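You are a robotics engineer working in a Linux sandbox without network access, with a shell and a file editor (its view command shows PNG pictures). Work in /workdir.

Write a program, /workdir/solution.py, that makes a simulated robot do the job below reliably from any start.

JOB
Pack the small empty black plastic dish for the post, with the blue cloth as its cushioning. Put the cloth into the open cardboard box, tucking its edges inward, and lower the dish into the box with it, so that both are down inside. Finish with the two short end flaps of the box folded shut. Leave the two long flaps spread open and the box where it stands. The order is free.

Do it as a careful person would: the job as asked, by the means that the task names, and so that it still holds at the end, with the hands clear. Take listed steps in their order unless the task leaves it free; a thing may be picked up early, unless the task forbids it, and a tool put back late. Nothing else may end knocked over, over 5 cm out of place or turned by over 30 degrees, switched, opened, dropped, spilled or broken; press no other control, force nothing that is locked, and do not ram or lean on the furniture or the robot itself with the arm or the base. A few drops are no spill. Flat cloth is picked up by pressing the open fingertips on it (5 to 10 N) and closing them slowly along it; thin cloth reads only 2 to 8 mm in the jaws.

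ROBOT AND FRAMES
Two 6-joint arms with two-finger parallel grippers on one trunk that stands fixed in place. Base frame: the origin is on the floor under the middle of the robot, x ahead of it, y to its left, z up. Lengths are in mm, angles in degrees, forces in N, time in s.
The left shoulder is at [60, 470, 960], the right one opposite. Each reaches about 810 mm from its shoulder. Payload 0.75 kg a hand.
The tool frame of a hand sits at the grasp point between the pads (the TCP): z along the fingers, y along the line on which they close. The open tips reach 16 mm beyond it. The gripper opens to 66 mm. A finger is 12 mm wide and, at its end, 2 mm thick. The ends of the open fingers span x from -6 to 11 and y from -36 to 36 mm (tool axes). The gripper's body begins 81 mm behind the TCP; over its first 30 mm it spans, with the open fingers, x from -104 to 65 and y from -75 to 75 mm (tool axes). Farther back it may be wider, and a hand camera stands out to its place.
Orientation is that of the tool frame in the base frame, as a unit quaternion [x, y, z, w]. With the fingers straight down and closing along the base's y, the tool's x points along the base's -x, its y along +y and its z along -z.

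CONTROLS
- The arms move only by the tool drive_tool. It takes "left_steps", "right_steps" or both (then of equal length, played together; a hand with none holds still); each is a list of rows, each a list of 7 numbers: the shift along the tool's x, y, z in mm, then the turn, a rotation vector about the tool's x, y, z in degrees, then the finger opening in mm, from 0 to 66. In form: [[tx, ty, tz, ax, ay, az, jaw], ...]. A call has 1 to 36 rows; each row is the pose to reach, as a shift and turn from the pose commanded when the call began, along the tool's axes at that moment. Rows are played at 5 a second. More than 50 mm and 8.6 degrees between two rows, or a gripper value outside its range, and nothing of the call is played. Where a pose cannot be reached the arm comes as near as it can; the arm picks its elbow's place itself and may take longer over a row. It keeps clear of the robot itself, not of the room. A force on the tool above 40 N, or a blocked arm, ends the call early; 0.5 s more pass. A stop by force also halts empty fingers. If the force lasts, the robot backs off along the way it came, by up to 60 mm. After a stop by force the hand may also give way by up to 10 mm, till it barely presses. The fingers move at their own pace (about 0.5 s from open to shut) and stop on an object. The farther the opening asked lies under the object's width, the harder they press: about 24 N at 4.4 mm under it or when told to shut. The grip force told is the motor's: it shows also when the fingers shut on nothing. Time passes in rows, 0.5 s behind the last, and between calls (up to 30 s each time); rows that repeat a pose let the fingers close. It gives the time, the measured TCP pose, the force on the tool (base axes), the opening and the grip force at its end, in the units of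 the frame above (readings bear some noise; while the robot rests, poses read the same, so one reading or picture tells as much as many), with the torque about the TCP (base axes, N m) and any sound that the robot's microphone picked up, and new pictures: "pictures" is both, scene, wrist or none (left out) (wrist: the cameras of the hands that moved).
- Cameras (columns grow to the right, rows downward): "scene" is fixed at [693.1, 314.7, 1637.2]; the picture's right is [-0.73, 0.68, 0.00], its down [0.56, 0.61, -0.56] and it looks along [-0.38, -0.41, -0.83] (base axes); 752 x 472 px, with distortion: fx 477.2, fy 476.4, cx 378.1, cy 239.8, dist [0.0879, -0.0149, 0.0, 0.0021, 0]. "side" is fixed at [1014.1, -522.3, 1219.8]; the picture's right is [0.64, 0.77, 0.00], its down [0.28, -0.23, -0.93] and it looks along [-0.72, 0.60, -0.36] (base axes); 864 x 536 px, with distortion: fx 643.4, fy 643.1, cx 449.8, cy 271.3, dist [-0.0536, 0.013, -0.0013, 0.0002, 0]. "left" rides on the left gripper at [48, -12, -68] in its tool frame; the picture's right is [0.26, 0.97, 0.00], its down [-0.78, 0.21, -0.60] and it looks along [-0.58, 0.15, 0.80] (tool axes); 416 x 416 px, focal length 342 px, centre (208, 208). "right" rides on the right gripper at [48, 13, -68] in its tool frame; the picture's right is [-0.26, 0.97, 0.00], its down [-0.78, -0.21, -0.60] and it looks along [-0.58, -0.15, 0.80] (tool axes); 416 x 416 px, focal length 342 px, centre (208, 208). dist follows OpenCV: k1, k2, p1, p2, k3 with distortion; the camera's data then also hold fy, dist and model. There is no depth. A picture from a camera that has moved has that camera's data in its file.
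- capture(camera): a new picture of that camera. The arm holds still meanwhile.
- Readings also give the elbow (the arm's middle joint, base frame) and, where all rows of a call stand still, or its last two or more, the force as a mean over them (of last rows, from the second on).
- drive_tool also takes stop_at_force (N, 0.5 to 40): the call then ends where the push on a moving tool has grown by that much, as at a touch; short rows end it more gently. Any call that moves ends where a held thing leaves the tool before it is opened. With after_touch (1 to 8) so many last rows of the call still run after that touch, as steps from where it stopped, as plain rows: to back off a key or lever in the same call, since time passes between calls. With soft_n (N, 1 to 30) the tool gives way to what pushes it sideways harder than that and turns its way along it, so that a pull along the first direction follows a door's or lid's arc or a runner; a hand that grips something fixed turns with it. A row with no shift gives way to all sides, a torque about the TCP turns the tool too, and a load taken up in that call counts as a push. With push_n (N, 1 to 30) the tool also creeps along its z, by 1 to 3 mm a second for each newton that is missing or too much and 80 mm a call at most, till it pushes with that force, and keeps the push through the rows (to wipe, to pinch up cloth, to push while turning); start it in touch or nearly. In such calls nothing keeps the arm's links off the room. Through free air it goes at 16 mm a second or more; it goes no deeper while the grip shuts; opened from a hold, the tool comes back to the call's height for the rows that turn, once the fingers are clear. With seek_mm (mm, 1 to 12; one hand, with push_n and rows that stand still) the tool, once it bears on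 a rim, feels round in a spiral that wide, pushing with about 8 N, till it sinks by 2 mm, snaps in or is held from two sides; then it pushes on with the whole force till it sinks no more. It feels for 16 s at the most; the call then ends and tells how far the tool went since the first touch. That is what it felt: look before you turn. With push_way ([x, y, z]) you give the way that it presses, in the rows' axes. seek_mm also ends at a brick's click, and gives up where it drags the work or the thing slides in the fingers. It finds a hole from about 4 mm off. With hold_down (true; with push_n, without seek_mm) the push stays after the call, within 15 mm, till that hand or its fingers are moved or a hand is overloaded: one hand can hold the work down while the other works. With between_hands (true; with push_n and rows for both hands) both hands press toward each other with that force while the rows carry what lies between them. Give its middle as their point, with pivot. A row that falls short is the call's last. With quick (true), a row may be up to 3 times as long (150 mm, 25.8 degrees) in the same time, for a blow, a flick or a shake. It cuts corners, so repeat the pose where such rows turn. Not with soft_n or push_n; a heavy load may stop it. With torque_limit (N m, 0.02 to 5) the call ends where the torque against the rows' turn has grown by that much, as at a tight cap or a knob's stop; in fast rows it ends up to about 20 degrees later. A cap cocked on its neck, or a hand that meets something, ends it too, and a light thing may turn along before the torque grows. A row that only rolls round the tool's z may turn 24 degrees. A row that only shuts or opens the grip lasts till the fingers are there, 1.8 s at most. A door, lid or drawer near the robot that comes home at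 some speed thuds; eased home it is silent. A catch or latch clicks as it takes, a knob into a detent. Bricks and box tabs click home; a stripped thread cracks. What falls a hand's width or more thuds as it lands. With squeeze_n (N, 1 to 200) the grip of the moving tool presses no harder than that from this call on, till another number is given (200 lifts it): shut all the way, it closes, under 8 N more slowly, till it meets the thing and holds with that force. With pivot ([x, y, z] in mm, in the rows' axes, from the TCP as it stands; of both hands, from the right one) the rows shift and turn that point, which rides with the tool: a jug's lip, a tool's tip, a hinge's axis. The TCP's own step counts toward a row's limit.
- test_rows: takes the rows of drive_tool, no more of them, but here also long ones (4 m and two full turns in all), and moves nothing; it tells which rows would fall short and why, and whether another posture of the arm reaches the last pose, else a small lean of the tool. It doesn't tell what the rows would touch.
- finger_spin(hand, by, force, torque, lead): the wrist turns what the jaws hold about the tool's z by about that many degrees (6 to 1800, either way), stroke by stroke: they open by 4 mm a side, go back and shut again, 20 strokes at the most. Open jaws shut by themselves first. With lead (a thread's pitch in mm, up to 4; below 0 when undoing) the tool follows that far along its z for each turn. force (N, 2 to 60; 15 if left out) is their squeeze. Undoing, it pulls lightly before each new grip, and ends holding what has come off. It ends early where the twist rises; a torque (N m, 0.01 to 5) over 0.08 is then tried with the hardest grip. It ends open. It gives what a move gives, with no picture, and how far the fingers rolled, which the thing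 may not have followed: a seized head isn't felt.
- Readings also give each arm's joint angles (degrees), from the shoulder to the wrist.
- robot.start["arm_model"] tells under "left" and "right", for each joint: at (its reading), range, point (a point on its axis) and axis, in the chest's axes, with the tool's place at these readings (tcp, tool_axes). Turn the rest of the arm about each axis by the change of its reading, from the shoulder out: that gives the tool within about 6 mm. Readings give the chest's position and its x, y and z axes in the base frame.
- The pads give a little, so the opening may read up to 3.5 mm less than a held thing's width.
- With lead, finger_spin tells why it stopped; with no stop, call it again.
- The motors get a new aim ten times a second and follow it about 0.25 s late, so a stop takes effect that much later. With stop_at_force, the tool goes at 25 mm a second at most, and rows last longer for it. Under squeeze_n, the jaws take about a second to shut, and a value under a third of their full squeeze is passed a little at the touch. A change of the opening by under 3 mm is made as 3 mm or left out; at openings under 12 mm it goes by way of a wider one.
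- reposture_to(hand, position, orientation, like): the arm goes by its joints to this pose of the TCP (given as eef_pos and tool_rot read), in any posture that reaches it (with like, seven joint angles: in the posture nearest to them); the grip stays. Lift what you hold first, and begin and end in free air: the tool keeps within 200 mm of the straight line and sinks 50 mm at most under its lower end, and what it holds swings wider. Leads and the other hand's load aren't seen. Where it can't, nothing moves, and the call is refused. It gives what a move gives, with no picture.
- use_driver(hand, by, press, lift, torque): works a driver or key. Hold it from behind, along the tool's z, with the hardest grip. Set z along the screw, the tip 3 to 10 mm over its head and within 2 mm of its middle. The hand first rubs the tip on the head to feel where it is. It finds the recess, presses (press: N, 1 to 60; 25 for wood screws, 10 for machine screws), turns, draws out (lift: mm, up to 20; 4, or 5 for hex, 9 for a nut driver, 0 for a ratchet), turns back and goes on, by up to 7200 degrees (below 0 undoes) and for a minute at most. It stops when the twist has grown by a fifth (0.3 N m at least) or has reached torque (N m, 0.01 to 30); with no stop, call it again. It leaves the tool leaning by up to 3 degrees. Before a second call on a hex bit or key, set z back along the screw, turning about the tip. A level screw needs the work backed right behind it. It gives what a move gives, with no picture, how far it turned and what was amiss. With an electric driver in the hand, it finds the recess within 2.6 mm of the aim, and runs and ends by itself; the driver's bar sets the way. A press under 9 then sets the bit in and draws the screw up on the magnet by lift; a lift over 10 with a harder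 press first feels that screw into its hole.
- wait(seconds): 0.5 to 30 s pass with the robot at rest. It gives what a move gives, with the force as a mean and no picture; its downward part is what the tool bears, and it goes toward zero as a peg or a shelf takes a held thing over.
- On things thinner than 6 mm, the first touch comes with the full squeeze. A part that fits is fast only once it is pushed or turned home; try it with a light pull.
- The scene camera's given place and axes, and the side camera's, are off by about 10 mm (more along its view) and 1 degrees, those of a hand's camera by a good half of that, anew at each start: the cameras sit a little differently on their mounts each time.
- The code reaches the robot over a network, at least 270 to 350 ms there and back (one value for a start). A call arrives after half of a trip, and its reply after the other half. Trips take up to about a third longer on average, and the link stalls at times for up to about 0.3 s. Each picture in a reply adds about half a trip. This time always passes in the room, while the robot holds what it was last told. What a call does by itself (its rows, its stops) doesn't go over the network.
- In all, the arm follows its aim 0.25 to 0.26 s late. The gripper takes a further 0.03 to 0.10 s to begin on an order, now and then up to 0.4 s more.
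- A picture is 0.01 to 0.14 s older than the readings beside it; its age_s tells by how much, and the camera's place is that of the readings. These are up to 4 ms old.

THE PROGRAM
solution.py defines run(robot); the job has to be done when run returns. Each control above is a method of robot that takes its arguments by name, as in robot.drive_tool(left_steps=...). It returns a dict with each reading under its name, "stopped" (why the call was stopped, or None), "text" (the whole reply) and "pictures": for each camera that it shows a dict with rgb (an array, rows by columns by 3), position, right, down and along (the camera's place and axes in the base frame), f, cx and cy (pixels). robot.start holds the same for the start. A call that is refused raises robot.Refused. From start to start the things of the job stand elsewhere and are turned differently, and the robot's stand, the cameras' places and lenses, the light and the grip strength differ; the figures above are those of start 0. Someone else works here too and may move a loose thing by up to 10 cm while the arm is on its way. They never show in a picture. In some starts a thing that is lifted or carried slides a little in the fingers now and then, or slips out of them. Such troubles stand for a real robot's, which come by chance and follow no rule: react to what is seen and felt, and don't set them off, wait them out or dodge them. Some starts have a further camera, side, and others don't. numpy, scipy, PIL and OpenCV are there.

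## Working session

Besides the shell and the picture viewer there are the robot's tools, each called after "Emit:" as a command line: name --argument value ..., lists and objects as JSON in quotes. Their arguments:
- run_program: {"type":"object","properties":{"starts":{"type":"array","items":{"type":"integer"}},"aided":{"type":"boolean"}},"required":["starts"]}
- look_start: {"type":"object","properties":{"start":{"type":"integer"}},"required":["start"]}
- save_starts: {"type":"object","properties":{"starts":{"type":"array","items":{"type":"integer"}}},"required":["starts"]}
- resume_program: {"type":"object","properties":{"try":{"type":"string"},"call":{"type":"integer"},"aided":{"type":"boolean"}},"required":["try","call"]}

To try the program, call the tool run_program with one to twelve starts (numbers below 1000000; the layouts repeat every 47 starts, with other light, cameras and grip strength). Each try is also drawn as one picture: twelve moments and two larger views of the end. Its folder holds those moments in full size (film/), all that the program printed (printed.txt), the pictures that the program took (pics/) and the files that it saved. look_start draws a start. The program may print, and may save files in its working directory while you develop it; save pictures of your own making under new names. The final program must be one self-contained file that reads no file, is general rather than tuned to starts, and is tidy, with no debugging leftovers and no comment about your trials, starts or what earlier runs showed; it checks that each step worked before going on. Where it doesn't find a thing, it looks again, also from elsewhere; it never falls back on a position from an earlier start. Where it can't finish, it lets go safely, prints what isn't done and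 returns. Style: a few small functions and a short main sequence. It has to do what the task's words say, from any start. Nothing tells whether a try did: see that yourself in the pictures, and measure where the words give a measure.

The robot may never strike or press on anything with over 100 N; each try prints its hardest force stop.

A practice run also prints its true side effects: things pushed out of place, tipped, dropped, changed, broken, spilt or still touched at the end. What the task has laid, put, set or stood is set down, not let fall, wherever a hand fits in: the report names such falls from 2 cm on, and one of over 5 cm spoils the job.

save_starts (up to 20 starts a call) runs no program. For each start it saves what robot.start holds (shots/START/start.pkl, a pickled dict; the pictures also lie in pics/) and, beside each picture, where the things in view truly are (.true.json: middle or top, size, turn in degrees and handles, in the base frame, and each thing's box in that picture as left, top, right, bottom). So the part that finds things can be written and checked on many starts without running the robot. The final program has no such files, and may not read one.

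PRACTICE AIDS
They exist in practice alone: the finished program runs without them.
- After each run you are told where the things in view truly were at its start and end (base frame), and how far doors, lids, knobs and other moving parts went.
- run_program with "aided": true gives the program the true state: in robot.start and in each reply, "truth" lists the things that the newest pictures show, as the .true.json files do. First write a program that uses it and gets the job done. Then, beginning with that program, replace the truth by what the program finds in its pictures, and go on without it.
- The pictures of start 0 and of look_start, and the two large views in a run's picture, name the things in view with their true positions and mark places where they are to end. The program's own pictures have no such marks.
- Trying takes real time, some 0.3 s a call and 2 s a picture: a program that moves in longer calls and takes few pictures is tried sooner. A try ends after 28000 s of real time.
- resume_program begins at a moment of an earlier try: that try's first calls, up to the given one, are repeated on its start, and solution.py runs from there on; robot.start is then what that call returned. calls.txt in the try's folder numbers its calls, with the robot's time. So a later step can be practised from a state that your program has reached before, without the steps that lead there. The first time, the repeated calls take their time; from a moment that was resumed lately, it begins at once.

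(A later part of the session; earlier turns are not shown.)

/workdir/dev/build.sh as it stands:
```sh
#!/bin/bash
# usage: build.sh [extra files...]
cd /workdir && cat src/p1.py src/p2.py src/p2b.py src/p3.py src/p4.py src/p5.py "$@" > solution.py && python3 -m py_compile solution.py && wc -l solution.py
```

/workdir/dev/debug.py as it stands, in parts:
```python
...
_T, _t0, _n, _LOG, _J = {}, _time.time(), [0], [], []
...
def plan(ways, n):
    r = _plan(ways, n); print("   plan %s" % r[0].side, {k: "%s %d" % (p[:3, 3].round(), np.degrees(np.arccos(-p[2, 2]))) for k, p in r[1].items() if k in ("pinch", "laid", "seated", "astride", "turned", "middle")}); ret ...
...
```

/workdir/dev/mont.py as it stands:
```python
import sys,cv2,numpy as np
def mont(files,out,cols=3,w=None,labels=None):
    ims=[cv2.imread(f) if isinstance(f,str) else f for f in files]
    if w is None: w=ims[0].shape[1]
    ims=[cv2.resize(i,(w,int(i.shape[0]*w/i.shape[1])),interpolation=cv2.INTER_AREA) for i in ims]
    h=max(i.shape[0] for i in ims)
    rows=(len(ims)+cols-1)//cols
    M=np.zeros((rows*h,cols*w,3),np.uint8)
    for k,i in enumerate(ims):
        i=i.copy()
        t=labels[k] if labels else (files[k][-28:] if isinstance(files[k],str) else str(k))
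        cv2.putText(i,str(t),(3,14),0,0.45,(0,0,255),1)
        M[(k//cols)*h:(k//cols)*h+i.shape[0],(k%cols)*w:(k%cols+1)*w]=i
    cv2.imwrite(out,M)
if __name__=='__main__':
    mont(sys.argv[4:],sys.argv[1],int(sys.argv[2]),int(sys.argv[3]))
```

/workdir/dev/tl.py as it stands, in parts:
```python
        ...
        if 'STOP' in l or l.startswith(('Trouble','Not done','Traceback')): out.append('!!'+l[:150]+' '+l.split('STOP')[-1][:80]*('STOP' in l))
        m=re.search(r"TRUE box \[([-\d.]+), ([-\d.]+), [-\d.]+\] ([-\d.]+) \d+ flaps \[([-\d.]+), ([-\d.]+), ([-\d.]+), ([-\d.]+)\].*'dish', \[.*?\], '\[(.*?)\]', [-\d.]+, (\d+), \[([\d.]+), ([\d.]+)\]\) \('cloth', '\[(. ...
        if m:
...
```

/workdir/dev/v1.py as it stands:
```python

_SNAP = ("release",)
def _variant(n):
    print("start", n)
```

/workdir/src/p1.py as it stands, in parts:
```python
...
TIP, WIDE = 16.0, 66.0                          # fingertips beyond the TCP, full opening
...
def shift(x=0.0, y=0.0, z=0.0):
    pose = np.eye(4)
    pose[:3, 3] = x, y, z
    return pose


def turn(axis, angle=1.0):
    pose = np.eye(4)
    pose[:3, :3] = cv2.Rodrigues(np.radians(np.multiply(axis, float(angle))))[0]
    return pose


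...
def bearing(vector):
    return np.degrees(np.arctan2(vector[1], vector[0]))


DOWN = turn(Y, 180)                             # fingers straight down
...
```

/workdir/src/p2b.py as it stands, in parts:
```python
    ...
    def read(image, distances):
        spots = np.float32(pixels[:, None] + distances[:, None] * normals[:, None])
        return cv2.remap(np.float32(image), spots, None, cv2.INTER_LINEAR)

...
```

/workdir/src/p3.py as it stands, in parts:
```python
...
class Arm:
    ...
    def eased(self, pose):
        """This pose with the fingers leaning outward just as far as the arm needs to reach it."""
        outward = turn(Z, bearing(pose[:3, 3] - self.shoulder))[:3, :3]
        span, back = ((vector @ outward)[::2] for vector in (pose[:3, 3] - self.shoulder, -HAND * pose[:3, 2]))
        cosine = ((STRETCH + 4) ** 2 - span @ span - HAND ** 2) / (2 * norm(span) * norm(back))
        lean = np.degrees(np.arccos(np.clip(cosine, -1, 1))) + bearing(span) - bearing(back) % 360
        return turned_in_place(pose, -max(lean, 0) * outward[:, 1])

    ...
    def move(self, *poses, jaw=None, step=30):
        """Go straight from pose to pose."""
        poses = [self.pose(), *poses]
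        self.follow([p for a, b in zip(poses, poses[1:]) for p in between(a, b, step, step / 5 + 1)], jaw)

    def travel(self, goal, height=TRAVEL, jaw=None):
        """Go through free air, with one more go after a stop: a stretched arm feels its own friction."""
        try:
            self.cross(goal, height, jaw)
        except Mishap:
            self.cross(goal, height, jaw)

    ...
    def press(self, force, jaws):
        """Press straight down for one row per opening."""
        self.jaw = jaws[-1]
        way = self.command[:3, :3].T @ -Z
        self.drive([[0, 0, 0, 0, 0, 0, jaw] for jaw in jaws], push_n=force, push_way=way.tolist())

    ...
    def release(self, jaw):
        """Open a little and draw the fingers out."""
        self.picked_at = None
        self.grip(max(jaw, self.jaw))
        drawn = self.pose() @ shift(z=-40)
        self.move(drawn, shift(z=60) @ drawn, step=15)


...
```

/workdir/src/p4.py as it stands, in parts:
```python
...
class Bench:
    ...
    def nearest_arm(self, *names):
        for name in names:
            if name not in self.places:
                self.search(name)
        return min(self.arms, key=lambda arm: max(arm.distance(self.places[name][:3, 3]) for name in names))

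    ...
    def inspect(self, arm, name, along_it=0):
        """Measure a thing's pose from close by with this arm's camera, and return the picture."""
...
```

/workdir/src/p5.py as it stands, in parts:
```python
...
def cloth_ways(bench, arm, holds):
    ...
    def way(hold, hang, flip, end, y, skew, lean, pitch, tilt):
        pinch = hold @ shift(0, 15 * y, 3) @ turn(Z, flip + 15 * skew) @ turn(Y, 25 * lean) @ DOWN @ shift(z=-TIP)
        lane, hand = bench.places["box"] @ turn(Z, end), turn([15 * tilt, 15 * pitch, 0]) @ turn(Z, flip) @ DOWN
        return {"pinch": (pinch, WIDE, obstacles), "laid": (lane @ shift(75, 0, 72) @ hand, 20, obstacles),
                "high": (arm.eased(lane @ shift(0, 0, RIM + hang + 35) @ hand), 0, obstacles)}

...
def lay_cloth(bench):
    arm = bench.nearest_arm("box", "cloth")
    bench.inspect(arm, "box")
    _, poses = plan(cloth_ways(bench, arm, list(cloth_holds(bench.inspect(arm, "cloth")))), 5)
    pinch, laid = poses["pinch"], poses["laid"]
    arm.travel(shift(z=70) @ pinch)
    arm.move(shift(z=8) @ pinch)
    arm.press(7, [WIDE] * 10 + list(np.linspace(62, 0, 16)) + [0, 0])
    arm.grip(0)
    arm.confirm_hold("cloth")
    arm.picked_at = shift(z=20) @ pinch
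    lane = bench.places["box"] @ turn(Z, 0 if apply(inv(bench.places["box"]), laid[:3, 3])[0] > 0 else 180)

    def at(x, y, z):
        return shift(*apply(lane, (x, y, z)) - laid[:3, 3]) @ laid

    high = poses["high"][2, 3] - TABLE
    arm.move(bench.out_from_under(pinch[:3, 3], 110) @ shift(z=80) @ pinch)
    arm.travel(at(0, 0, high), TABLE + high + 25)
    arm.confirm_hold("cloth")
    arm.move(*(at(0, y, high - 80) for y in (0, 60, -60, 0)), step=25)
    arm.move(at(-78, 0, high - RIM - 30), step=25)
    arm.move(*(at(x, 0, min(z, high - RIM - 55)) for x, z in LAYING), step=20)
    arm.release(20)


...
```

Emit:
run_program --starts '[12,13,14,15,16,17,0,1]' --aided true

```text
start 12: the program ran to its end; ended at 91 s after 37 calls; force stops 0; side effects: none; picture: runs/018_start12/film.png
truly, at the start (base frame, mm): wiping cloth middle [682.0, 128.0, 764.0], its own corners [[536.0, 253.0, 764.0], [556.0, -7.0, 765.0], [818.0, 9.0, 764.0], [799.0, 268.0, 765.0]], 100% lying open; box top [421.0, 74.0, 767.0], turned 105.0 degrees; small plastic tub middle [530.0, 338.0, 780.0], turned -1.0 degrees; left box flap middle [450.0, -38.0, 870.0], turned to -30.0 degrees (shut 90.0, open -12.0); right box flap middle [392.0, 186.0, 870.0], turned to -30.0 degrees (shut 90.0, open -12.0); rear box flap middle [342.0, 53.0, 854.0], turned to -80.0 degrees (shut 90.0, open -12.0); front box flap middle [500.0, 95.0, 854.0], turned to -80.0 degrees (shut 90.0, open -12.0); open cardboard box middle [421.0, 74.0, 804.0], turned 105.0 degrees
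truly, at the end (base frame, mm): wiping cloth middle [414.0, 90.0, 797.0], its own corners [[450.0, 116.0, 769.0], [393.0, -1.0, 795.0], [374.0, 76.0, 770.0], [433.0, -7.0, 777.0]], 22% lying open; small plastic tub middle [530.0, 338.0, 780.0], turned -1.0 degrees; left box flap middle [450.0, -34.0, 870.0], turned to -30.2 degrees (shut 90.0, open -12.0); right box flap middle [387.0, 189.0, 870.0], turned to -30.0 degrees (shut 90.0, open -12.0); rear box flap middle [340.0, 55.0, 854.0], turned to -80.0 degrees (shut 90.0, open -12.0); front box flap middle [497.0, 100.0, 854.0], turned to -80.0 degrees (shut 90.0, open -12.0)
truly, parts that move: left box flap turns from 90 (shut) to -12 (open) degrees: -30 at the start, -30.2 to -30 on the way, -30.2 at the end; right box flap turns from 90 (shut) to -12 (open) degrees: -30 at the start, -30 to -30 on the way, -30 at the end; rear box flap turns from 90 (shut) to -12 (open) degrees: -80 at the start, -80 to -80 on the way, -80 at the end; front box flap turns from 90 (shut) to -12 (open) degrees: -80 at the start, -80 to -80 on the way, -80 at the end

start 13: the program ran to its end; ended at 196 s after 88 calls; force stops 0; side effects: none; picture: runs/018_start13/film.png
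truly, at the start (base frame, mm): wiping cloth middle [608.0, -214.0, 764.0], its own corners [[593.0, -24.0, 764.0], [424.0, -221.0, 765.0], [620.0, -395.0, 764.0], [790.0, -198.0, 765.0]], 100% lying open; box top [419.0, -31.0, 767.0], turned -152.0 degrees; small plastic tub middle [595.0, 116.0, 780.0], turned 133.0 degrees; left box flap middle [521.0, 23.0, 870.0], turned to -30.0 degrees (shut 90.0, open -12.0); right box flap middle [316.0, -85.0, 870.0], turned to -30.0 degrees (shut 90.0, open -12.0); front box flap middle [380.0, 41.0, 854.0], turned to -80.0 degrees (shut 90.0, open -12.0); rear box flap middle [457.0, -103.0, 854.0], turned to -80.0 degrees (shut 90.0, open -12.0); open cardboard box middle [419.0, -31.0, 804.0], turned -152.0 degrees
truly, at the end (base frame, mm): wiping cloth middle [407.0, -29.0, 796.0], its own corners [[450.0, -67.0, 830.0], [440.0, -69.0, 802.0], [409.0, 31.0, 779.0], [347.0, -107.0, 770.0]], 19% lying open; box top [413.0, -29.0, 767.0], turned -147.0 degrees; small plastic tub middle [595.0, 116.0, 780.0], turned 133.0 degrees; left box flap middle [510.0, 35.0, 870.0], turned to -30.3 degrees (shut 90.0, open -12.0); right box flap middle [316.0, -92.0, 870.0], turned to -30.4 degrees (shut 90.0, open -12.0); rear box flap middle [458.0, -97.0, 854.0], turned to -80.0 degrees (shut 90.0, open -12.0); front box flap middle [369.0, 40.0, 854.0], turned to -80.0 degrees (shut 90.0, open -12.0)
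truly, parts that move: left box flap turns from 90 (shut) to -12 (open) degrees: -30 at the start, -30.3 to -30 on the way, -30.3 at the end; right box flap turns from 90 (shut) to -12 (open) degrees: -30 at the start, -30.4 to -30 on the way, -30.4 at the end; front box flap turns from 90 (shut) to -12 (open) degrees: -80 at the start, -80 to -80 on the way, -80 at the end; rear box flap turns from 90 (shut) to -12 (open) degrees: -80 at the start, -80 to -80 on the way, -80 at the end

start 14: the program ran to its end; ended at 86 s after 36 calls; force stops 0; side effects: none; picture: runs/018_start14/film.png
truly, at the start (base frame, mm): wiping cloth middle [732.0, 78.0, 764.0], its own corners [[586.0, 203.0, 764.0], [606.0, -57.0, 765.0], [868.0, -41.0, 764.0], [849.0, 218.0, 765.0]], 100% lying open; box top [474.0, 41.0, 767.0], turned 62.0 degrees; small plastic tub middle [573.0, 284.0, 780.0], turned -101.0 degrees; left box flap middle [420.0, -62.0, 870.0], turned to -30.0 degrees (shut 90.0, open -12.0); right box flap middle [528.0, 144.0, 870.0], turned to -30.0 degrees (shut 90.0, open -12.0); rear box flap middle [401.0, 79.0, 854.0], turned to -80.0 degrees (shut 90.0, open -12.0); front box flap middle [547.0, 3.0, 854.0], turned to -80.0 degrees (shut 90.0, open -12.0); open cardboard box middle [474.0, 41.0, 804.0], turned 62.0 degrees
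truly, at the end (base frame, mm): wiping cloth middle [480.0, 33.0, 796.0], its own corners [[496.0, 102.0, 837.0], [524.0, 66.0, 779.0], [479.0, -4.0, 769.0], [515.0, 94.0, 789.0]], 20% lying open; box top [463.0, 10.0, 767.0], turned 62.0 degrees; small plastic tub middle [575.0, 287.0, 780.0], turned -99.0 degrees; left box flap middle [409.0, -93.0, 870.0], turned to -30.1 degrees (shut 90.0, open -12.0); right box flap middle [519.0, 114.0, 868.0], turned to -36.6 degrees (shut 90.0, open -12.0); rear box flap middle [391.0, 48.0, 854.0], turned to -80.0 degrees (shut 90.0, open -12.0)
truly, parts that move: left box flap turns from 90 (shut) to -12 (open) degrees: -30 at the start, -30.1 to -30 on the way, -30.1 at the end; right box flap turns from 90 (shut) to -12 (open) degrees: -30 at the start, -36.6 to -30 on the way, -36.6 at the end; rear box flap turns from 90 (shut) to -12 (open) degrees: -80 at the start, -80 to -80 on the way, -80 at the end; front box flap turns from 90 (shut) to -12 (open) degrees: -80 at the start, -80 to -80 on the way, -80 at the end

start 15: the program ran to its end; ended at 127 s after 50 calls; force stops 0; side effects: none; picture: runs/018_start15/film.png
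truly, at the start (base frame, mm): wiping cloth middle [644.0, -250.0, 764.0], its own corners [[629.0, -59.0, 764.0], [459.0, -256.0, 765.0], [656.0, -430.0, 764.0], [826.0, -234.0, 765.0]], 100% lying open; box top [429.0, -88.0, 767.0], turned -123.0 degrees; small plastic tub middle [610.0, 83.0, 780.0], turned -178.0 degrees; left box flap middle [492.0, 9.0, 870.0], turned to -30.0 degrees (shut 90.0, open -12.0); right box flap middle [365.0, -184.0, 870.0], turned to -30.0 degrees (shut 90.0, open -12.0); rear box flap middle [497.0, -133.0, 854.0], turned to -80.0 degrees (shut 90.0, open -12.0); front box flap middle [360.0, -43.0, 854.0], turned to -80.0 degrees (shut 90.0, open -12.0); open cardboard box middle [429.0, -88.0, 804.0], turned -123.0 degrees
truly, at the end (base frame, mm): wiping cloth middle [438.0, -86.0, 788.0], its own corners [[406.0, -195.0, 814.0], [477.0, -100.0, 770.0], [406.0, -34.0, 785.0], [463.0, -130.0, 770.0]], 27% lying open; box top [430.0, -95.0, 767.0], turned -122.0 degrees; small plastic tub middle [610.0, 83.0, 780.0], turned -178.0 degrees; left box flap middle [492.0, 4.0, 870.0], turned to -30.3 degrees (shut 90.0, open -12.0); right box flap middle [362.0, -203.0, 850.0], turned to -80.0 degrees (shut 90.0, open -12.0); rear box flap middle [499.0, -138.0, 854.0], turned to -80.0 degrees (shut 90.0, open -12.0); front box flap middle [361.0, -51.0, 854.0], turned to -80.0 degrees (shut 90.0, open -12.0)
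truly, parts that move: left box flap turns from 90 (shut) to -12 (open) degrees: -30 at the start, -30.3 to -30 on the way, -30.3 at the end; right box flap turns from 90 (shut) to -12 (open) degrees: -30 at the start, -80 to -30 on the way, -80 at the end; rear box flap turns from 90 (shut) to -12 (open) degrees: -80 at the start, -80 to -80 on the way, -80 at the end; front box flap turns from 90 (shut) to -12 (open) degrees: -80 at the start, -80 to -80 on the way, -80 at the end

start 16: the program ran to its end; ended at 232 s after 104 calls; force stops 0; side effects: none; picture: runs/018_start16/film.png
truly, at the start (base frame, mm): wiping cloth middle [573.0, -179.0, 764.0], its own corners [[558.0, 12.0, 764.0], [388.0, -186.0, 765.0], [585.0, -360.0, 764.0], [755.0, -163.0, 765.0]], 100% lying open; box top [422.0, -12.0, 767.0], turned 44.0 degrees; small plastic tub middle [614.0, 69.0, 780.0], turned 47.0 degrees; left box flap middle [339.0, -92.0, 870.0], turned to -30.0 degrees (shut 90.0, open -12.0); right box flap middle [505.0, 68.0, 870.0], turned to -30.0 degrees (shut 90.0, open -12.0); rear box flap middle [365.0, 47.0, 854.0], turned to -80.0 degrees (shut 90.0, open -12.0); front box flap middle [479.0, -71.0, 854.0], turned to -80.0 degrees (shut 90.0, open -12.0); open cardboard box middle [422.0, -12.0, 804.0], turned 44.0 degrees
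truly, at the end (base frame, mm): wiping cloth middle [462.0, 21.0, 798.0], its own corners [[464.0, -6.0, 788.0], [422.0, 42.0, 770.0], [443.0, -64.0, 797.0], [516.0, 5.0, 774.0]], 16% lying open; box top [422.0, -12.0, 767.0], turned 44.0 degrees; small plastic tub middle [614.0, 69.0, 780.0], turned 47.0 degrees; left box flap middle [339.0, -93.0, 870.0], turned to -30.1 degrees (shut 90.0, open -12.0); right box flap middle [514.0, 77.0, 850.0], turned to -80.0 degrees (shut 90.0, open -12.0)
truly, parts that move: left box flap turns from 90 (shut) to -12 (open) degrees: -30 at the start, -30.1 to -30 on the way, -30.1 at the end; right box flap turns from 90 (shut) to -12 (open) degrees: -30 at the start, -80 to -30 on the way, -80 at the end; rear box flap turns from 90 (shut) to -12 (open) degrees: -80 at the start, -80 to -80 on the way, -80 at the end; front box flap turns from 90 (shut) to -12 (open) degrees: -80 at the start, -80 to -80 on the way, -80 at the end

start 17: the program ran to its end; ended at 120 s after 50 calls; force stops 0; side effects: none; picture: runs/018_start17/film.png
truly, at the start (base frame, mm): wiping cloth middle [573.0, -179.0, 764.0], its own corners [[558.0, 12.0, 764.0], [388.0, -185.0, 765.0], [585.0, -360.0, 764.0], [755.0, -163.0, 765.0]], 100% lying open; box top [382.0, -42.0, 767.0], turned -122.0 degrees; small plastic tub middle [586.0, 152.0, 780.0], turned -136.0 degrees; left box flap middle [444.0, 55.0, 870.0], turned to -30.0 degrees (shut 90.0, open -12.0); right box flap middle [320.0, -140.0, 870.0], turned to -30.0 degrees (shut 90.0, open -12.0); front box flap middle [313.0, 2.0, 854.0], turned to -80.0 degrees (shut 90.0, open -12.0); rear box flap middle [451.0, -86.0, 854.0], turned to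 -80.0 degrees (shut 90.0, open -12.0); open cardboard box middle [382.0, -42.0, 804.0], turned -122.0 degrees
truly, at the end (base frame, mm): wiping cloth middle [370.0, -49.0, 795.0], its own corners [[410.0, -91.0, 777.0], [398.0, -46.0, 770.0], [394.0, 54.0, 774.0], [353.0, 5.0, 769.0]], 20% lying open; box top [380.0, -40.0, 767.0], turned -121.0 degrees; small plastic tub middle [586.0, 152.0, 780.0], turned -136.0 degrees; left box flap middle [441.0, 59.0, 870.0], turned to -30.1 degrees (shut 90.0, open -12.0); right box flap middle [320.0, -139.0, 870.0], turned to -30.1 degrees (shut 90.0, open -12.0); rear box flap middle [450.0, -83.0, 854.0], turned to -80.0 degrees (shut 90.0, open -12.0)
truly, parts that move: left box flap turns from 90 (shut) to -12 (open) degrees: -30 at the start, -30.1 to -30 on the way, -30.1 at the end; right box flap turns from 90 (shut) to -12 (open) degrees: -30 at the start, -30.1 to -30 on the way, -30.1 at the end; front box flap turns from 90 (shut) to -12 (open) degrees: -80 at the start, -80 to -80 on the way, -80 at the end; rear box flap turns from 90 (shut) to -12 (open) degrees: -80 at the start, -80 to -80 on the way, -80 at the end

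start 0: the program ran to its end; ended at 96 s after 37 calls; force stops 0; side effects: none; picture: runs/018_start0/film.png
truly, at the start (base frame, mm): wiping cloth middle [573.0, -179.0, 764.0], its own corners [[558.0, 12.0, 764.0], [388.0, -185.0, 765.0], [585.0, -360.0, 764.0], [755.0, -163.0, 765.0]], 100% lying open; box top [343.0, -61.0, 767.0], turned 40.0 degrees; small plastic tub middle [513.0, 127.0, 780.0], turned -59.0 degrees; left box flap middle [254.0, -136.0, 870.0], turned to -30.0 degrees (shut 90.0, open -12.0); right box flap middle [432.0, 13.0, 870.0], turned to -30.0 degrees (shut 90.0, open -12.0); rear box flap middle [290.0, 1.0, 854.0], turned to -80.0 degrees (shut 90.0, open -12.0); front box flap middle [396.0, -124.0, 854.0], turned to -80.0 degrees (shut 90.0, open -12.0); open cardboard box middle [343.0, -61.0, 804.0], turned 40.0 degrees
truly, at the end (base frame, mm): wiping cloth middle [336.0, -64.0, 796.0], its own corners [[361.0, -44.0, 786.0], [361.0, 25.0, 770.0], [308.0, -20.0, 770.0], [248.0, -69.0, 772.0]], 26% lying open; box top [341.0, -60.0, 767.0], turned 40.0 degrees; small plastic tub middle [513.0, 127.0, 780.0], turned -59.0 degrees; left box flap middle [251.0, -134.0, 870.0], turned to -30.1 degrees (shut 90.0, open -12.0); right box flap middle [430.0, 14.0, 870.0], turned to -30.1 degrees (shut 90.0, open -12.0); front box flap middle [393.0, -123.0, 854.0], turned to -80.0 degrees (shut 90.0, open -12.0)
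truly, parts that move: left box flap turns from 90 (shut) to -12 (open) degrees: -30 at the start, -30.1 to -30 on the way, -30.1 at the end; right box flap turns from 90 (shut) to -12 (open) degrees: -30 at the start, -30.1 to -30 on the way, -30.1 at the end; rear box flap turns from 90 (shut) to -12 (open) degrees: -80 at the start, -80 to -79.9 on the way, -80 at the end; front box flap turns from 90 (shut) to -12 (open) degrees: -80 at the start, -80 to -80 on the way, -80 at the end

start 1: the program ran to its end; ended at 85 s after 36 calls; force stops 0; side effects: none; picture: runs/018_start1/film.png
truly, at the start (base frame, mm): wiping cloth middle [632.0, -21.0, 764.0], its own corners [[486.0, 103.0, 764.0], [506.0, -157.0, 765.0], [768.0, -141.0, 764.0], [749.0, 119.0, 765.0]], 100% lying open; box top [372.0, -2.0, 767.0], turned -90.0 degrees; small plastic tub middle [392.0, 185.0, 780.0], turned -5.0 degrees; left box flap middle [371.0, 114.0, 870.0], turned to -30.0 degrees (shut 90.0, open -12.0); right box flap middle [373.0, -118.0, 870.0], turned to -30.0 degrees (shut 90.0, open -12.0); front box flap middle [290.0, -3.0, 854.0], turned to -80.0 degrees (shut 90.0, open -12.0); rear box flap middle [454.0, -1.0, 854.0], turned to -80.0 degrees (shut 90.0, open -12.0); open cardboard box middle [372.0, -2.0, 804.0], turned -90.0 degrees
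truly, at the end (base frame, mm): wiping cloth middle [382.0, -10.0, 791.0], its own corners [[324.0, -39.0, 782.0], [320.0, -68.0, 770.0], [412.0, -53.0, 770.0], [329.0, 96.0, 806.0]], 27% lying open; small plastic tub middle [392.0, 185.0, 780.0], turned -5.0 degrees; left box flap middle [371.0, 114.0, 870.0], turned to -30.1 degrees (shut 90.0, open -12.0); right box flap middle [373.0, -118.0, 870.0], turned to -30.1 degrees (shut 90.0, open -12.0)
truly, parts that move: left box flap turns from 90 (shut) to -12 (open) degrees: -30 at the start, -30.1 to -30 on the way, -30.1 at the end; right box flap turns from 90 (shut) to -12 (open) degrees: -30 at the start, -30.1 to -30 on the way, -30.1 at the end; front box flap turns from 90 (shut) to -12 (open) degrees: -80 at the start, -80 to -80 on the way, -80 at the end; rear box flap turns from 90 (shut) to -12 (open) degrees: -80 at the start, -80 to -80 on the way, -80 at the end
```

```bash
cd /workdir; for n in 12 13 14 15 16 17 0 1; do d=runs/018_start$n; echo "== $(head -1 $d/printed.txt)"; grep -v '^$' $d/printed.txt | grep -o "INJECT.*\|Trouble.*\|overhang.*\|share [0-9].*\|Packed.*\|Not done.*\|'cloth', '[^']*', [0-9.]*\|plan .* {'pinch': '[^']*'\|grip<tuck_cloth.*" | sed 's/grip<tuck_cloth.*jaw=/jaw /' | uniq | sed "s/'cloth', //; s/  */ /g" | tr '\n' '|' | sed 's/.*INJECT//' | cut -c1-1500; echo; done;  python3 dev/mont.py dev/m.png 4 320 runs/018_start13/film/*.png; python3 dev/mont.py dev/m1.png 4 320 runs/018_start16/film/*.png
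```

```text
== start 12 cloth let go at (-30, 85)
 slip|Trouble: injected|'[-30.1 69.2 97. ]', 900.0|overhang [-21.8 55. ]|plan left {'pinch': '[366. 34. 871.] 4'|'[-30.6 67.2 92. ]', 897.0|jaw 13.0/33.0 |'[-23.3 55.9 82. ]', 899.0|'[-9. 19.2 41. ]', 877.0|'[-9. 19.2 40. ]', 878.0|'[ -4.7 12.8 110. ]', 937.0|'[12.9 1.5 36. ]', 849.0|overhang None|share 0.46|Packed.|

== start 13 cloth let go at (40, -90)
 slip|Trouble: injected|'[-15.5 132.8 35. ]', 871.0|overhang [ 25.7 -55. ]|plan right {'pinch': '[460. -79. 871.] 4'|'[-15.5 132.8 35. ]', 871.0|jaw 3.4/24.4 |'[-14.1 133.2 35. ]', 876.0|'[-18. 102.4 60. ]', 875.0|'[-16.6 105.1 57. ]', 877.0|'[ -8.6 120.1 44. ]', 875.0|overhang [ 2. -55.]|plan right {'pinch': '[440. -89. 871.] 3'|'[ -7.7 119.6 44. ]', 875.0|jaw 4.6/25.2 |'[ -7.9 115.2 48. ]', 878.0|'[-5.9 84.7 72. ]', 877.0|'[-5.9 86.9 69. ]', 877.0|overhang [-13.9 -55. ]|plan right {'pinch': '[432. -95. 871.] 3'|'[-5.9 86.9 69. ]', 876.0|jaw 5.3/24.7 |'[ 5.3 86.7 71. ]', 878.0|'[ 3.2 42.8 63. ]', 878.0|'[ 4.5 43.2 63. ]', 879.0|'[ 4. 42.4 63. ]', 879.0|overhang [ -5.9 -55. ]|plan right {'pinch': '[439. -97. 871.] 3'|'[ 4.4 41. 62. ]', 879.0|jaw 8.0/24.4 |'[11.3 34.9 61. ]', 872.0|'[ 0.5 4.4 33. ]', 861.0|'[ 7.7 8.1 58. ]', 901.0|'[ 6.9 5.1 44. ]', 874.0|overhang [ 5.9 -55. ]|plan right {'pinch': '[451. -91. 871.] 4'|'[ 6.9 5.1 44. ]', 873.0|jaw 6.5/17.3 |'[ 5.8 3.4 48. ]', 877.0|'[ 4.8 -5.5 33. ]', 853.0|'[ 7. -5.7 33. ]', 854.0|'[ 5. -3.3 35. ]', 861.0|overhang None|share 0.44|Packed.|

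== start 14 cloth let go at (105, 0)
 slip|Trouble: injected|'[69. -4.1 59. ]', 903.0|overhang [101. 11.8]|plan left {'pinch': '[504. 129. 871.] 0'|'[67.2 -5. 56. ]', 905.0|jaw 7.7/28.9 |'[65.4 -3.7 55. ]', 908.0|'[ 24.9 -10.6 33. ]', 853.0|'[ 25.8 -10.1 32. ]', 844.0|'[28.3 -6.4 72. ]', 949.0|'[28.3 -4.2 35. ]', 844.0|overhang None|share 0.46|Packed.|

== start 15 cloth let go at (-120, 10)
 slip|Trouble: injected|'[130.6 -4.6 78. ]', 883.0|overhang [-101. -3.9]|plan right {'pinch': '[ 393. -173. 870.] 14'|'[129.7 -5.2 77. ]', 881.0|jaw 4.4/33.1 |'[124.8 6. 79. ]', 882.0|'[69.2 4.3 62. ]', 871.0|'[69.2 4.3 60. ]', 871.0|overhang [-101. 0.]|plan right {'pinch': '[ 392. -176. 870.] 15'|'[69.2 4.3 59. ]', 868.0|jaw 7.0/5.0 |'[67.1 7.7 58. ]', 872.0|'[-14.4 0.4 27. ]', 832.0|'[-13.6 1. 26. ]', 828.0|'[-11.9 2. 27. ]', 830.0|overhang None|share 0.58|Packed.|

== start 16 cloth let go at (95, 55)
 slip|Trouble: injected|'[147.7 89.6 14. ]', 871.0|overhang None|share 0.00|'[147.7 89.6 14. ]', 871.0|Trouble: the cloth could not be measured|'[147.7 89.6 14. ]', 871.0|overhang None|share 0.00|'[147.7 89.6 14. ]', 871.0|plan left {'pinch': '[397. 209. 780.] 0'|Trouble: the cloth is not in the fingers|'[148.4 87.5 5. ]', 803.0|'[148.4 87.5 5. ]', 805.0|overhang None|share 0.00|'[148.4 87.5 5. ]', 805.0|plan left {'pinch': '[494. 180. 780.] 12'|'[58.7 1.7 49. ]', 854.0|'[ 61.5 1.8 146. ]', 966.0|'[51.7 -4. 37. ]', 847.0|overhang None|share 0.33|Packed.|

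== start 17 cloth let go at (20, 85)
 slip|Trouble: injected|'[-24.6 -90.8 103. ]', 904.0|overhang [ 5.9 55. ]|plan right {'pinch': '[345. -17. 871.] 3'|'[-23.8 -90.3 100. ]', 896.0|jaw 10.9/29.5 |'[-25. -86.4 100. ]', 899.0|'[-14.1 -35.9 68. ]', 891.0|'[-14.6 -35.1 68. ]', 892.0|'[-14.4 -37.3 62. ]', 883.0|overhang [53.5 55. ]|plan right {'pinch': '[372. 22. 871.] 10'|'[-14.1 -35.9 61. ]', 878.0|jaw 3.8/33.0 |'[-26.8 -34.4 61. ]', 882.0|'[14.1 -2. 33. ]', 854.0|'[18.2 -3.1 33. ]', 852.0|'[12.9 -3.9 34. ]', 849.0|overhang None|share 0.43|Packed.|

== start 0 cloth let go at (0, 62)
 slip|Trouble: injected|'[ 0.5 27. 52. ]', 896.0|overhang [ 9.9 55. ]|plan right {'pinch': '[304. -20. 871.] 4'|'[-0.3 27.7 51. ]', 885.0|jaw 8.5/19.0 |'[ 1.2 26.4 53. ]', 885.0|'[-6.8 -3.4 25. ]', 827.0|'[-6.8 -3.4 25. ]', 825.0|'[-3.2 -3.8 60. ]', 924.0|'[-6.4 0.1 35. ]', 866.0|overhang None|share 0.53|Packed.|

== start 1 cloth let go at (0, -70)
 slip|Trouble: injected|'[ -4. -75. 97.]', 913.0|overhang [ 2. -55.]|plan right {'pinch': '[312. -14. 871.] 3'|'[ -5. -75. 93.]', 897.0|jaw 17.3/19.8 |'[ -1. -60. 79.]', 892.0|'[-10. -21. 48.]', 882.0|'[-10. -20. 47.]', 881.0|'[ -9. -19. 111.]', 929.0|'[ 8. 10. 30.]', 833.0|overhang None|share 0.58|Packed.|
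```

View /workdir/dev/m.png

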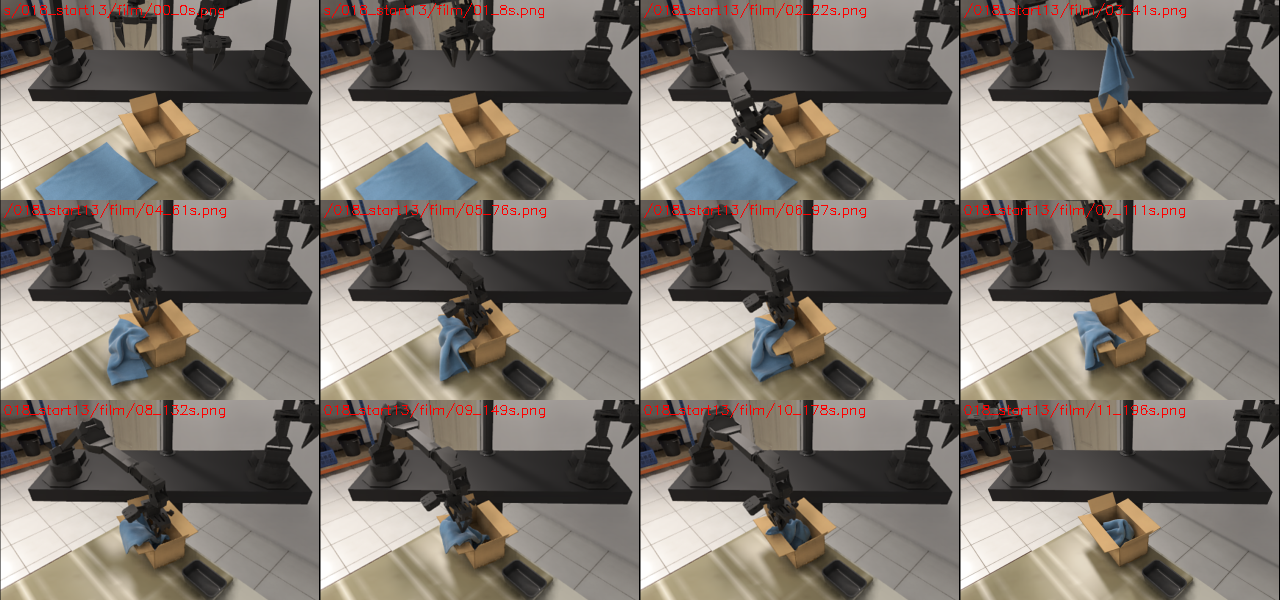

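View /workdir/dev/m1.png

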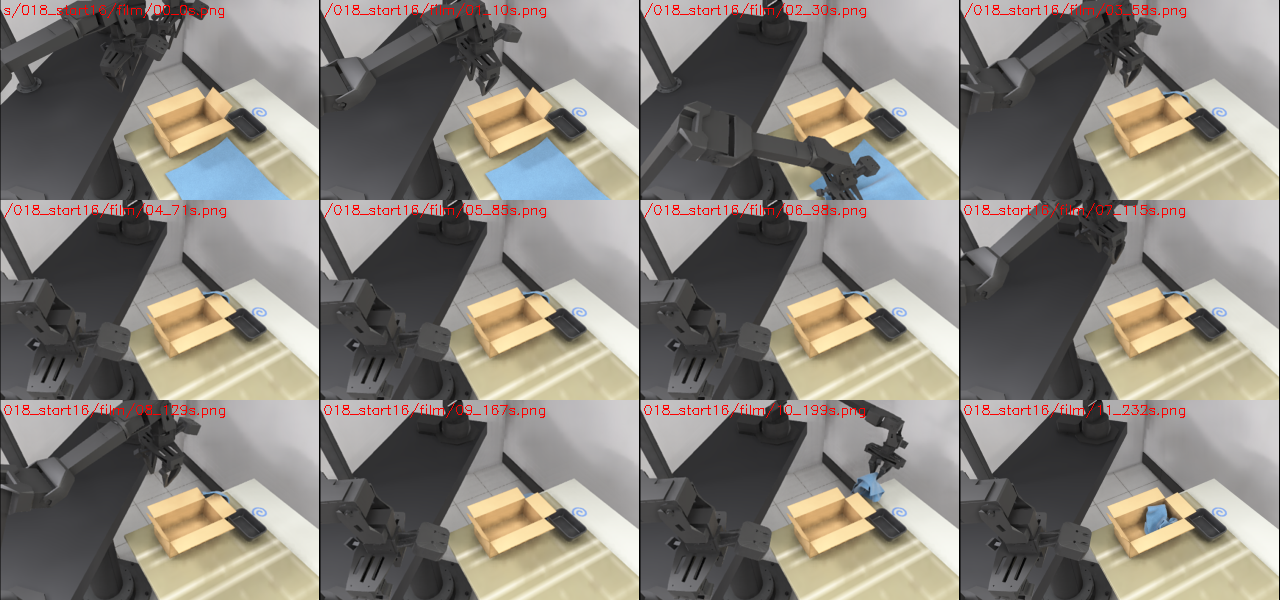

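```bash
cd /workdir; python3 - <<'E'
def sub(path, old, new, n=1):
    s=open(path).read(); assert s.count(old)==n,(path,old,s.count(old)); open(path,'w').write(s.replace(old,new))
sub('src/p5.py','arm.release(20)','arm.release(44)',2)
sub('src/p5.py','@ hand, 20, obstacles),\n                "high"','@ hand, 44, obstacles),\n                "high"')
sub('src/p4.py','arm.release(20)','arm.release(30)')
E
dev/build.sh dev/key.py dev/v1.py dev/debug.py; tail -3 runs/018_start15/calls.txt | cut -c1-150; tail -3 runs/018_start16/calls.txt | cut -c1-150
```

```text
1017 solution.py
48 122.0 s drive_tool
49 122.4 s capture
50 126.4 s drive_tool
102 227.5 s drive_tool
103 227.9 s capture
104 232.3 s drive_tool
```

Emit:
resume_program --try "018_start15" --call 50 --aided true

```text
start 15: the program ran to its end; ended at 263 s after 55 calls; force stops 0; side effects: none; picture: runs/019_start15/film.png
truly, at the start (base frame, mm): wiping cloth middle [644.0, -250.0, 764.0], its own corners [[629.0, -59.0, 764.0], [459.0, -256.0, 765.0], [656.0, -430.0, 764.0], [826.0, -234.0, 765.0]], 100% lying open; box top [429.0, -88.0, 767.0], turned -123.0 degrees; small plastic tub middle [610.0, 83.0, 780.0], turned -178.0 degrees; left box flap middle [492.0, 9.0, 870.0], turned to -30.0 degrees (shut 90.0, open -12.0); right box flap middle [365.0, -184.0, 870.0], turned to -30.0 degrees (shut 90.0, open -12.0); rear box flap middle [497.0, -133.0, 854.0], turned to -80.0 degrees (shut 90.0, open -12.0); front box flap middle [360.0, -43.0, 854.0], turned to -80.0 degrees (shut 90.0, open -12.0); open cardboard box middle [429.0, -88.0, 804.0], turned -123.0 degrees
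truly, at the end (base frame, mm): wiping cloth middle [445.0, -73.0, 785.0], its own corners [[410.0, -176.0, 814.0], [483.0, -87.0, 770.0], [414.0, -16.0, 784.0], [468.0, -117.0, 770.0]], 27% lying open; box top [437.0, -77.0, 767.0], turned -123.0 degrees; small plastic tub middle [416.0, -84.0, 818.0], turned 146.0 degrees; left box flap middle [478.0, -15.0, 848.0], turned to 90.0 degrees (shut 90.0, open -12.0); right box flap middle [397.0, -139.0, 848.0], turned to 90.0 degrees (shut 90.0, open -12.0); rear box flap middle [506.0, -122.0, 854.0], turned to -80.0 degrees (shut 90.0, open -12.0)
truly, parts that move: left box flap turns from 90 (shut) to -12 (open) degrees: -30 at the start, -30.5 to 90 on the way, 90 at the end; right box flap turns from 90 (shut) to -12 (open) degrees: -30 at the start, -80 to 90 on the way, 90 at the end; rear box flap turns from 90 (shut) to -12 (open) degrees: -80 at the start, -80 to -80 on the way, -80 at the end; front box flap turns from 90 (shut) to -12 (open) degrees: -80 at the start, -80 to -80 on the way, -80 at the end
```

```bash
cd /workdir; python3 dev/tl.py runs/019_start15; grep -v '^$' runs/019_start15/printed.txt | grep 'flap \|fold_flap\|plan' | cut -c1-140
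```

```text
019_start15 start None
    #19l:release b(-1,2,1) f-30/-80 d(10,-14) top849 t9 c828
    #21l:release b(-1,2,1) f-30/-80 d(10,-14) top848 t8 c828
    #39r:travel b(3,20,0) f-30/90 d(12,-14) top849 t9 c829
    #53r:travel b(7,18,-1) f90/90 d(17,-14) top849 t9 c829
   plan left {'pinch': '[599. 138. 794.] 21', 'seated': '[454. -47. 829.] 24'}
   plan left {'pinch': '[608. 136. 794.] 22', 'seated': '[440. -54. 829.] 23'}
   plan right {'astride': '[ 376. -193.  879.] 3', 'turned': '[ 395. -158.  871.] 41'}
   flap 0 expected -30.0 reads -82
   plan right {'astride': '[ 363. -208.  853.] 47', 'turned': '[ 391. -157.  872.] 39'}
#30 r move<fold_flap t=200/477 at=[ 363. -208.  847.] err=[ 2.4  0.8 -1.6] F=[-9. -7.  4.] jaw=65.9/0.1 
#31 r move<fold_flap t=204/486 at=[ 370. -195.  863.] err=[2.6 0.2 1.5] F=[-4. -4. -6.] jaw=1.9/32.9 
#32 r move<fold_flap t=208/504 at=[ 391. -157.  866.] err=[ 4.9 -1.8  5. ] F=[-17. -21.  10.] jaw=1.9/32.9 
#33 r grip<fold_flap t=210/506 at=[ 391. -157.  866.] err=[ 2.5  0.5 -3.6] F=[-5. -7.  4.] jaw=20.0/0.1 
#34 r move<fold_flap t=212/508 at=[ 407. -129.  916.] err=[ 2.5 -1.8 -7.8] F=[-1. -1. -7.] jaw=20.0/0.1 
#36 r move<fold_flap t=217/514 at=[ 399. -144.  860.] err=[1.8 1.6 6.9] F=[-13. -14.   4.] jaw=0.0/25.5 
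#37 r press<fold_flap t=219/518 at=[ 399. -144.  860.] err=[3.1 3.3 6.5] F=[-6. -6.  9.] jaw=0.0/25.8 
#38 r move<fold_flap t=220/520 at=[ 399. -144.  928.] err=[ 0.2 -0.1 -8.5] F=[-1. -1. -8.] jaw=0.0/26.1 
   flap 0 expected 90.0 reads 86
   plan right {'astride': '[490.  32. 889.] 26', 'turned': '[473.   2. 871.] 41'}
   flap 180 expected -30.0 reads -30
   plan right {'astride': '[496.  29. 889.] 26', 'turned': '[479.  -1. 871.] 41'}
#44 r move<fold_flap t=236/538 at=[496.  29. 885.] err=[ 0.8  0.6 -1.1] F=[-20. -24.  -0.] jaw=65.9/0.1 
#45 r move<fold_flap t=240/551 at=[482.   5. 871.] err=[1.  2.2 1.6] F=[20. 24.  0.] jaw=1.9/33.1 
#46 r move<fold_flap t=242/558 at=[477. -10. 866.] err=[1.5 1.8 0.9] F=[16. 17.  0.] jaw=1.9/32.9 
#47 r grip<fold_flap t=243/560 at=[477. -10. 866.] err=[2.3 0.6 0.7] F=[16. 16. -5.] jaw=20.0/0.0 
#48 r move<fold_flap t=245/561 at=[460. -40. 915.] err=[2.4 1.9 0.3] F=[13. 15. -4.] jaw=20.0/0.0 
#50 r move<fold_flap t=250/566 at=[467. -28. 860.] err=[-1.7  0.   3.8] F=[ 9. 11.  2.] jaw=0.0/25.9 
#51 r press<fold_flap t=252/570 at=[467. -28. 860.] err=[0.8 2.7 2.3] F=[3. 5. 9.] jaw=0.0/25.8 
#52 r move<fold_flap t=253/573 at=[467. -28. 928.] err=[  0.1   0.4 -17. ] F=[-1. -0. -8.] jaw=0.0/26.3 
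   flap 180 expected 90.0 reads 92
```

Emit:
resume_program --try "018_start16" --call 104 --aided true

```text
start 16: the program ran to its end; ended at 363 s after 55 calls; force stops 0; side effects: none; picture: runs/020_start16/film.png
truly, at the start (base frame, mm): wiping cloth middle [573.0, -179.0, 764.0], its own corners [[558.0, 12.0, 764.0], [388.0, -186.0, 765.0], [585.0, -360.0, 764.0], [755.0, -163.0, 765.0]], 100% lying open; box top [422.0, -12.0, 767.0], turned 44.0 degrees; small plastic tub middle [614.0, 69.0, 780.0], turned 47.0 degrees; left box flap middle [339.0, -92.0, 870.0], turned to -30.0 degrees (shut 90.0, open -12.0); right box flap middle [505.0, 68.0, 870.0], turned to -30.0 degrees (shut 90.0, open -12.0); rear box flap middle [365.0, 47.0, 854.0], turned to -80.0 degrees (shut 90.0, open -12.0); front box flap middle [479.0, -71.0, 854.0], turned to -80.0 degrees (shut 90.0, open -12.0); open cardboard box middle [422.0, -12.0, 804.0], turned 44.0 degrees
truly, at the end (base frame, mm): wiping cloth middle [469.0, 21.0, 792.0], its own corners [[467.0, -9.0, 784.0], [429.0, 42.0, 772.0], [444.0, -65.0, 805.0], [520.0, 1.0, 774.0]], 17% lying open; box top [427.0, -11.0, 767.0], turned 41.0 degrees; small plastic tub middle [413.0, -7.0, 808.0], turned -45.0 degrees; left box flap middle [371.0, -60.0, 848.0], turned to 90.0 degrees (shut 90.0, open -12.0); right box flap middle [482.0, 38.0, 848.0], turned to 90.0 degrees (shut 90.0, open -12.0); rear box flap middle [373.0, 50.0, 854.0], turned to -80.0 degrees (shut 90.0, open -12.0)
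truly, parts that move: left box flap turns from 90 (shut) to -12 (open) degrees: -30 at the start, -30.1 to 90 on the way, 90 at the end; right box flap turns from 90 (shut) to -12 (open) degrees: -30 at the start, -80 to 90 on the way, 90 at the end; rear box flap turns from 90 (shut) to -12 (open) degrees: -80 at the start, -80 to -80 on the way, -80 at the end; front box flap turns from 90 (shut) to -12 (open) degrees: -80 at the start, -80 to -80 on the way, -80 at the end
```

```bash
cd /workdir; python3 dev/tl.py runs/020_start16; cat > dev/v6.py <<'E'

_SNAP = ("release", "settle")
def _variant(n):
    print("start", n)
def settle(bench):
    arm = bench.nearest_arm("box")
    bench.inspect(arm, "box")
    d, b = _T["small plastic tub"], _T["open cardboard box"]
    where = np.subtract(d["centre"], b["centre"])[:2] + bench.places["box"][:2, 3]
    obstacles = bench.obstacles()
    def way(yaw, pitch, tilt):
        at = shift(*where, d["centre"][2] - 10) @ turn(Z, bearing(bench.places["box"][:, 0]) + yaw) @ turn([12 * tilt, 12 * pitch, 0]) @ DOWN @ shift(z=-TIP)
        return {"above": (arm.eased(shift(z=110) @ at), 0, obstacles), "middle": (at, 0, obstacles), "deep": (shift(z=-22) @ at, 0, obstacles)}
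    _, poses = plan([(arm, partial(way, yaw)) for yaw in range(0, 360, 90)], 2)
    arm.travel(poses["above"], jaw=0)
    arm.move(poses["middle"], step=15)
    arm.press(14, [0] * 16)
    arm.move(poses["above"], step=15)
_pack_dish = pack_dish
def pack_dish(bench):
    _pack_dish(bench)
    settle(bench)
E
dev/build.sh dev/key.py dev/v6.py dev/debug.py
```

```text
020_start16 start None
    #19l:release b(-5,4,-1) f-30/-80 d(4,13) top860 t26 c842
    #21l:release b(-5,4,-1) f-30/-80 d(0,13) top857 t29 c841
    #39l:travel b(-4,4,-2) f90/-80 d(-4,13) top853 t27 c842
    #53l:travel b(5,1,-3) f90/90 d(-8,12) top851 t25 c841
1035 solution.py
```

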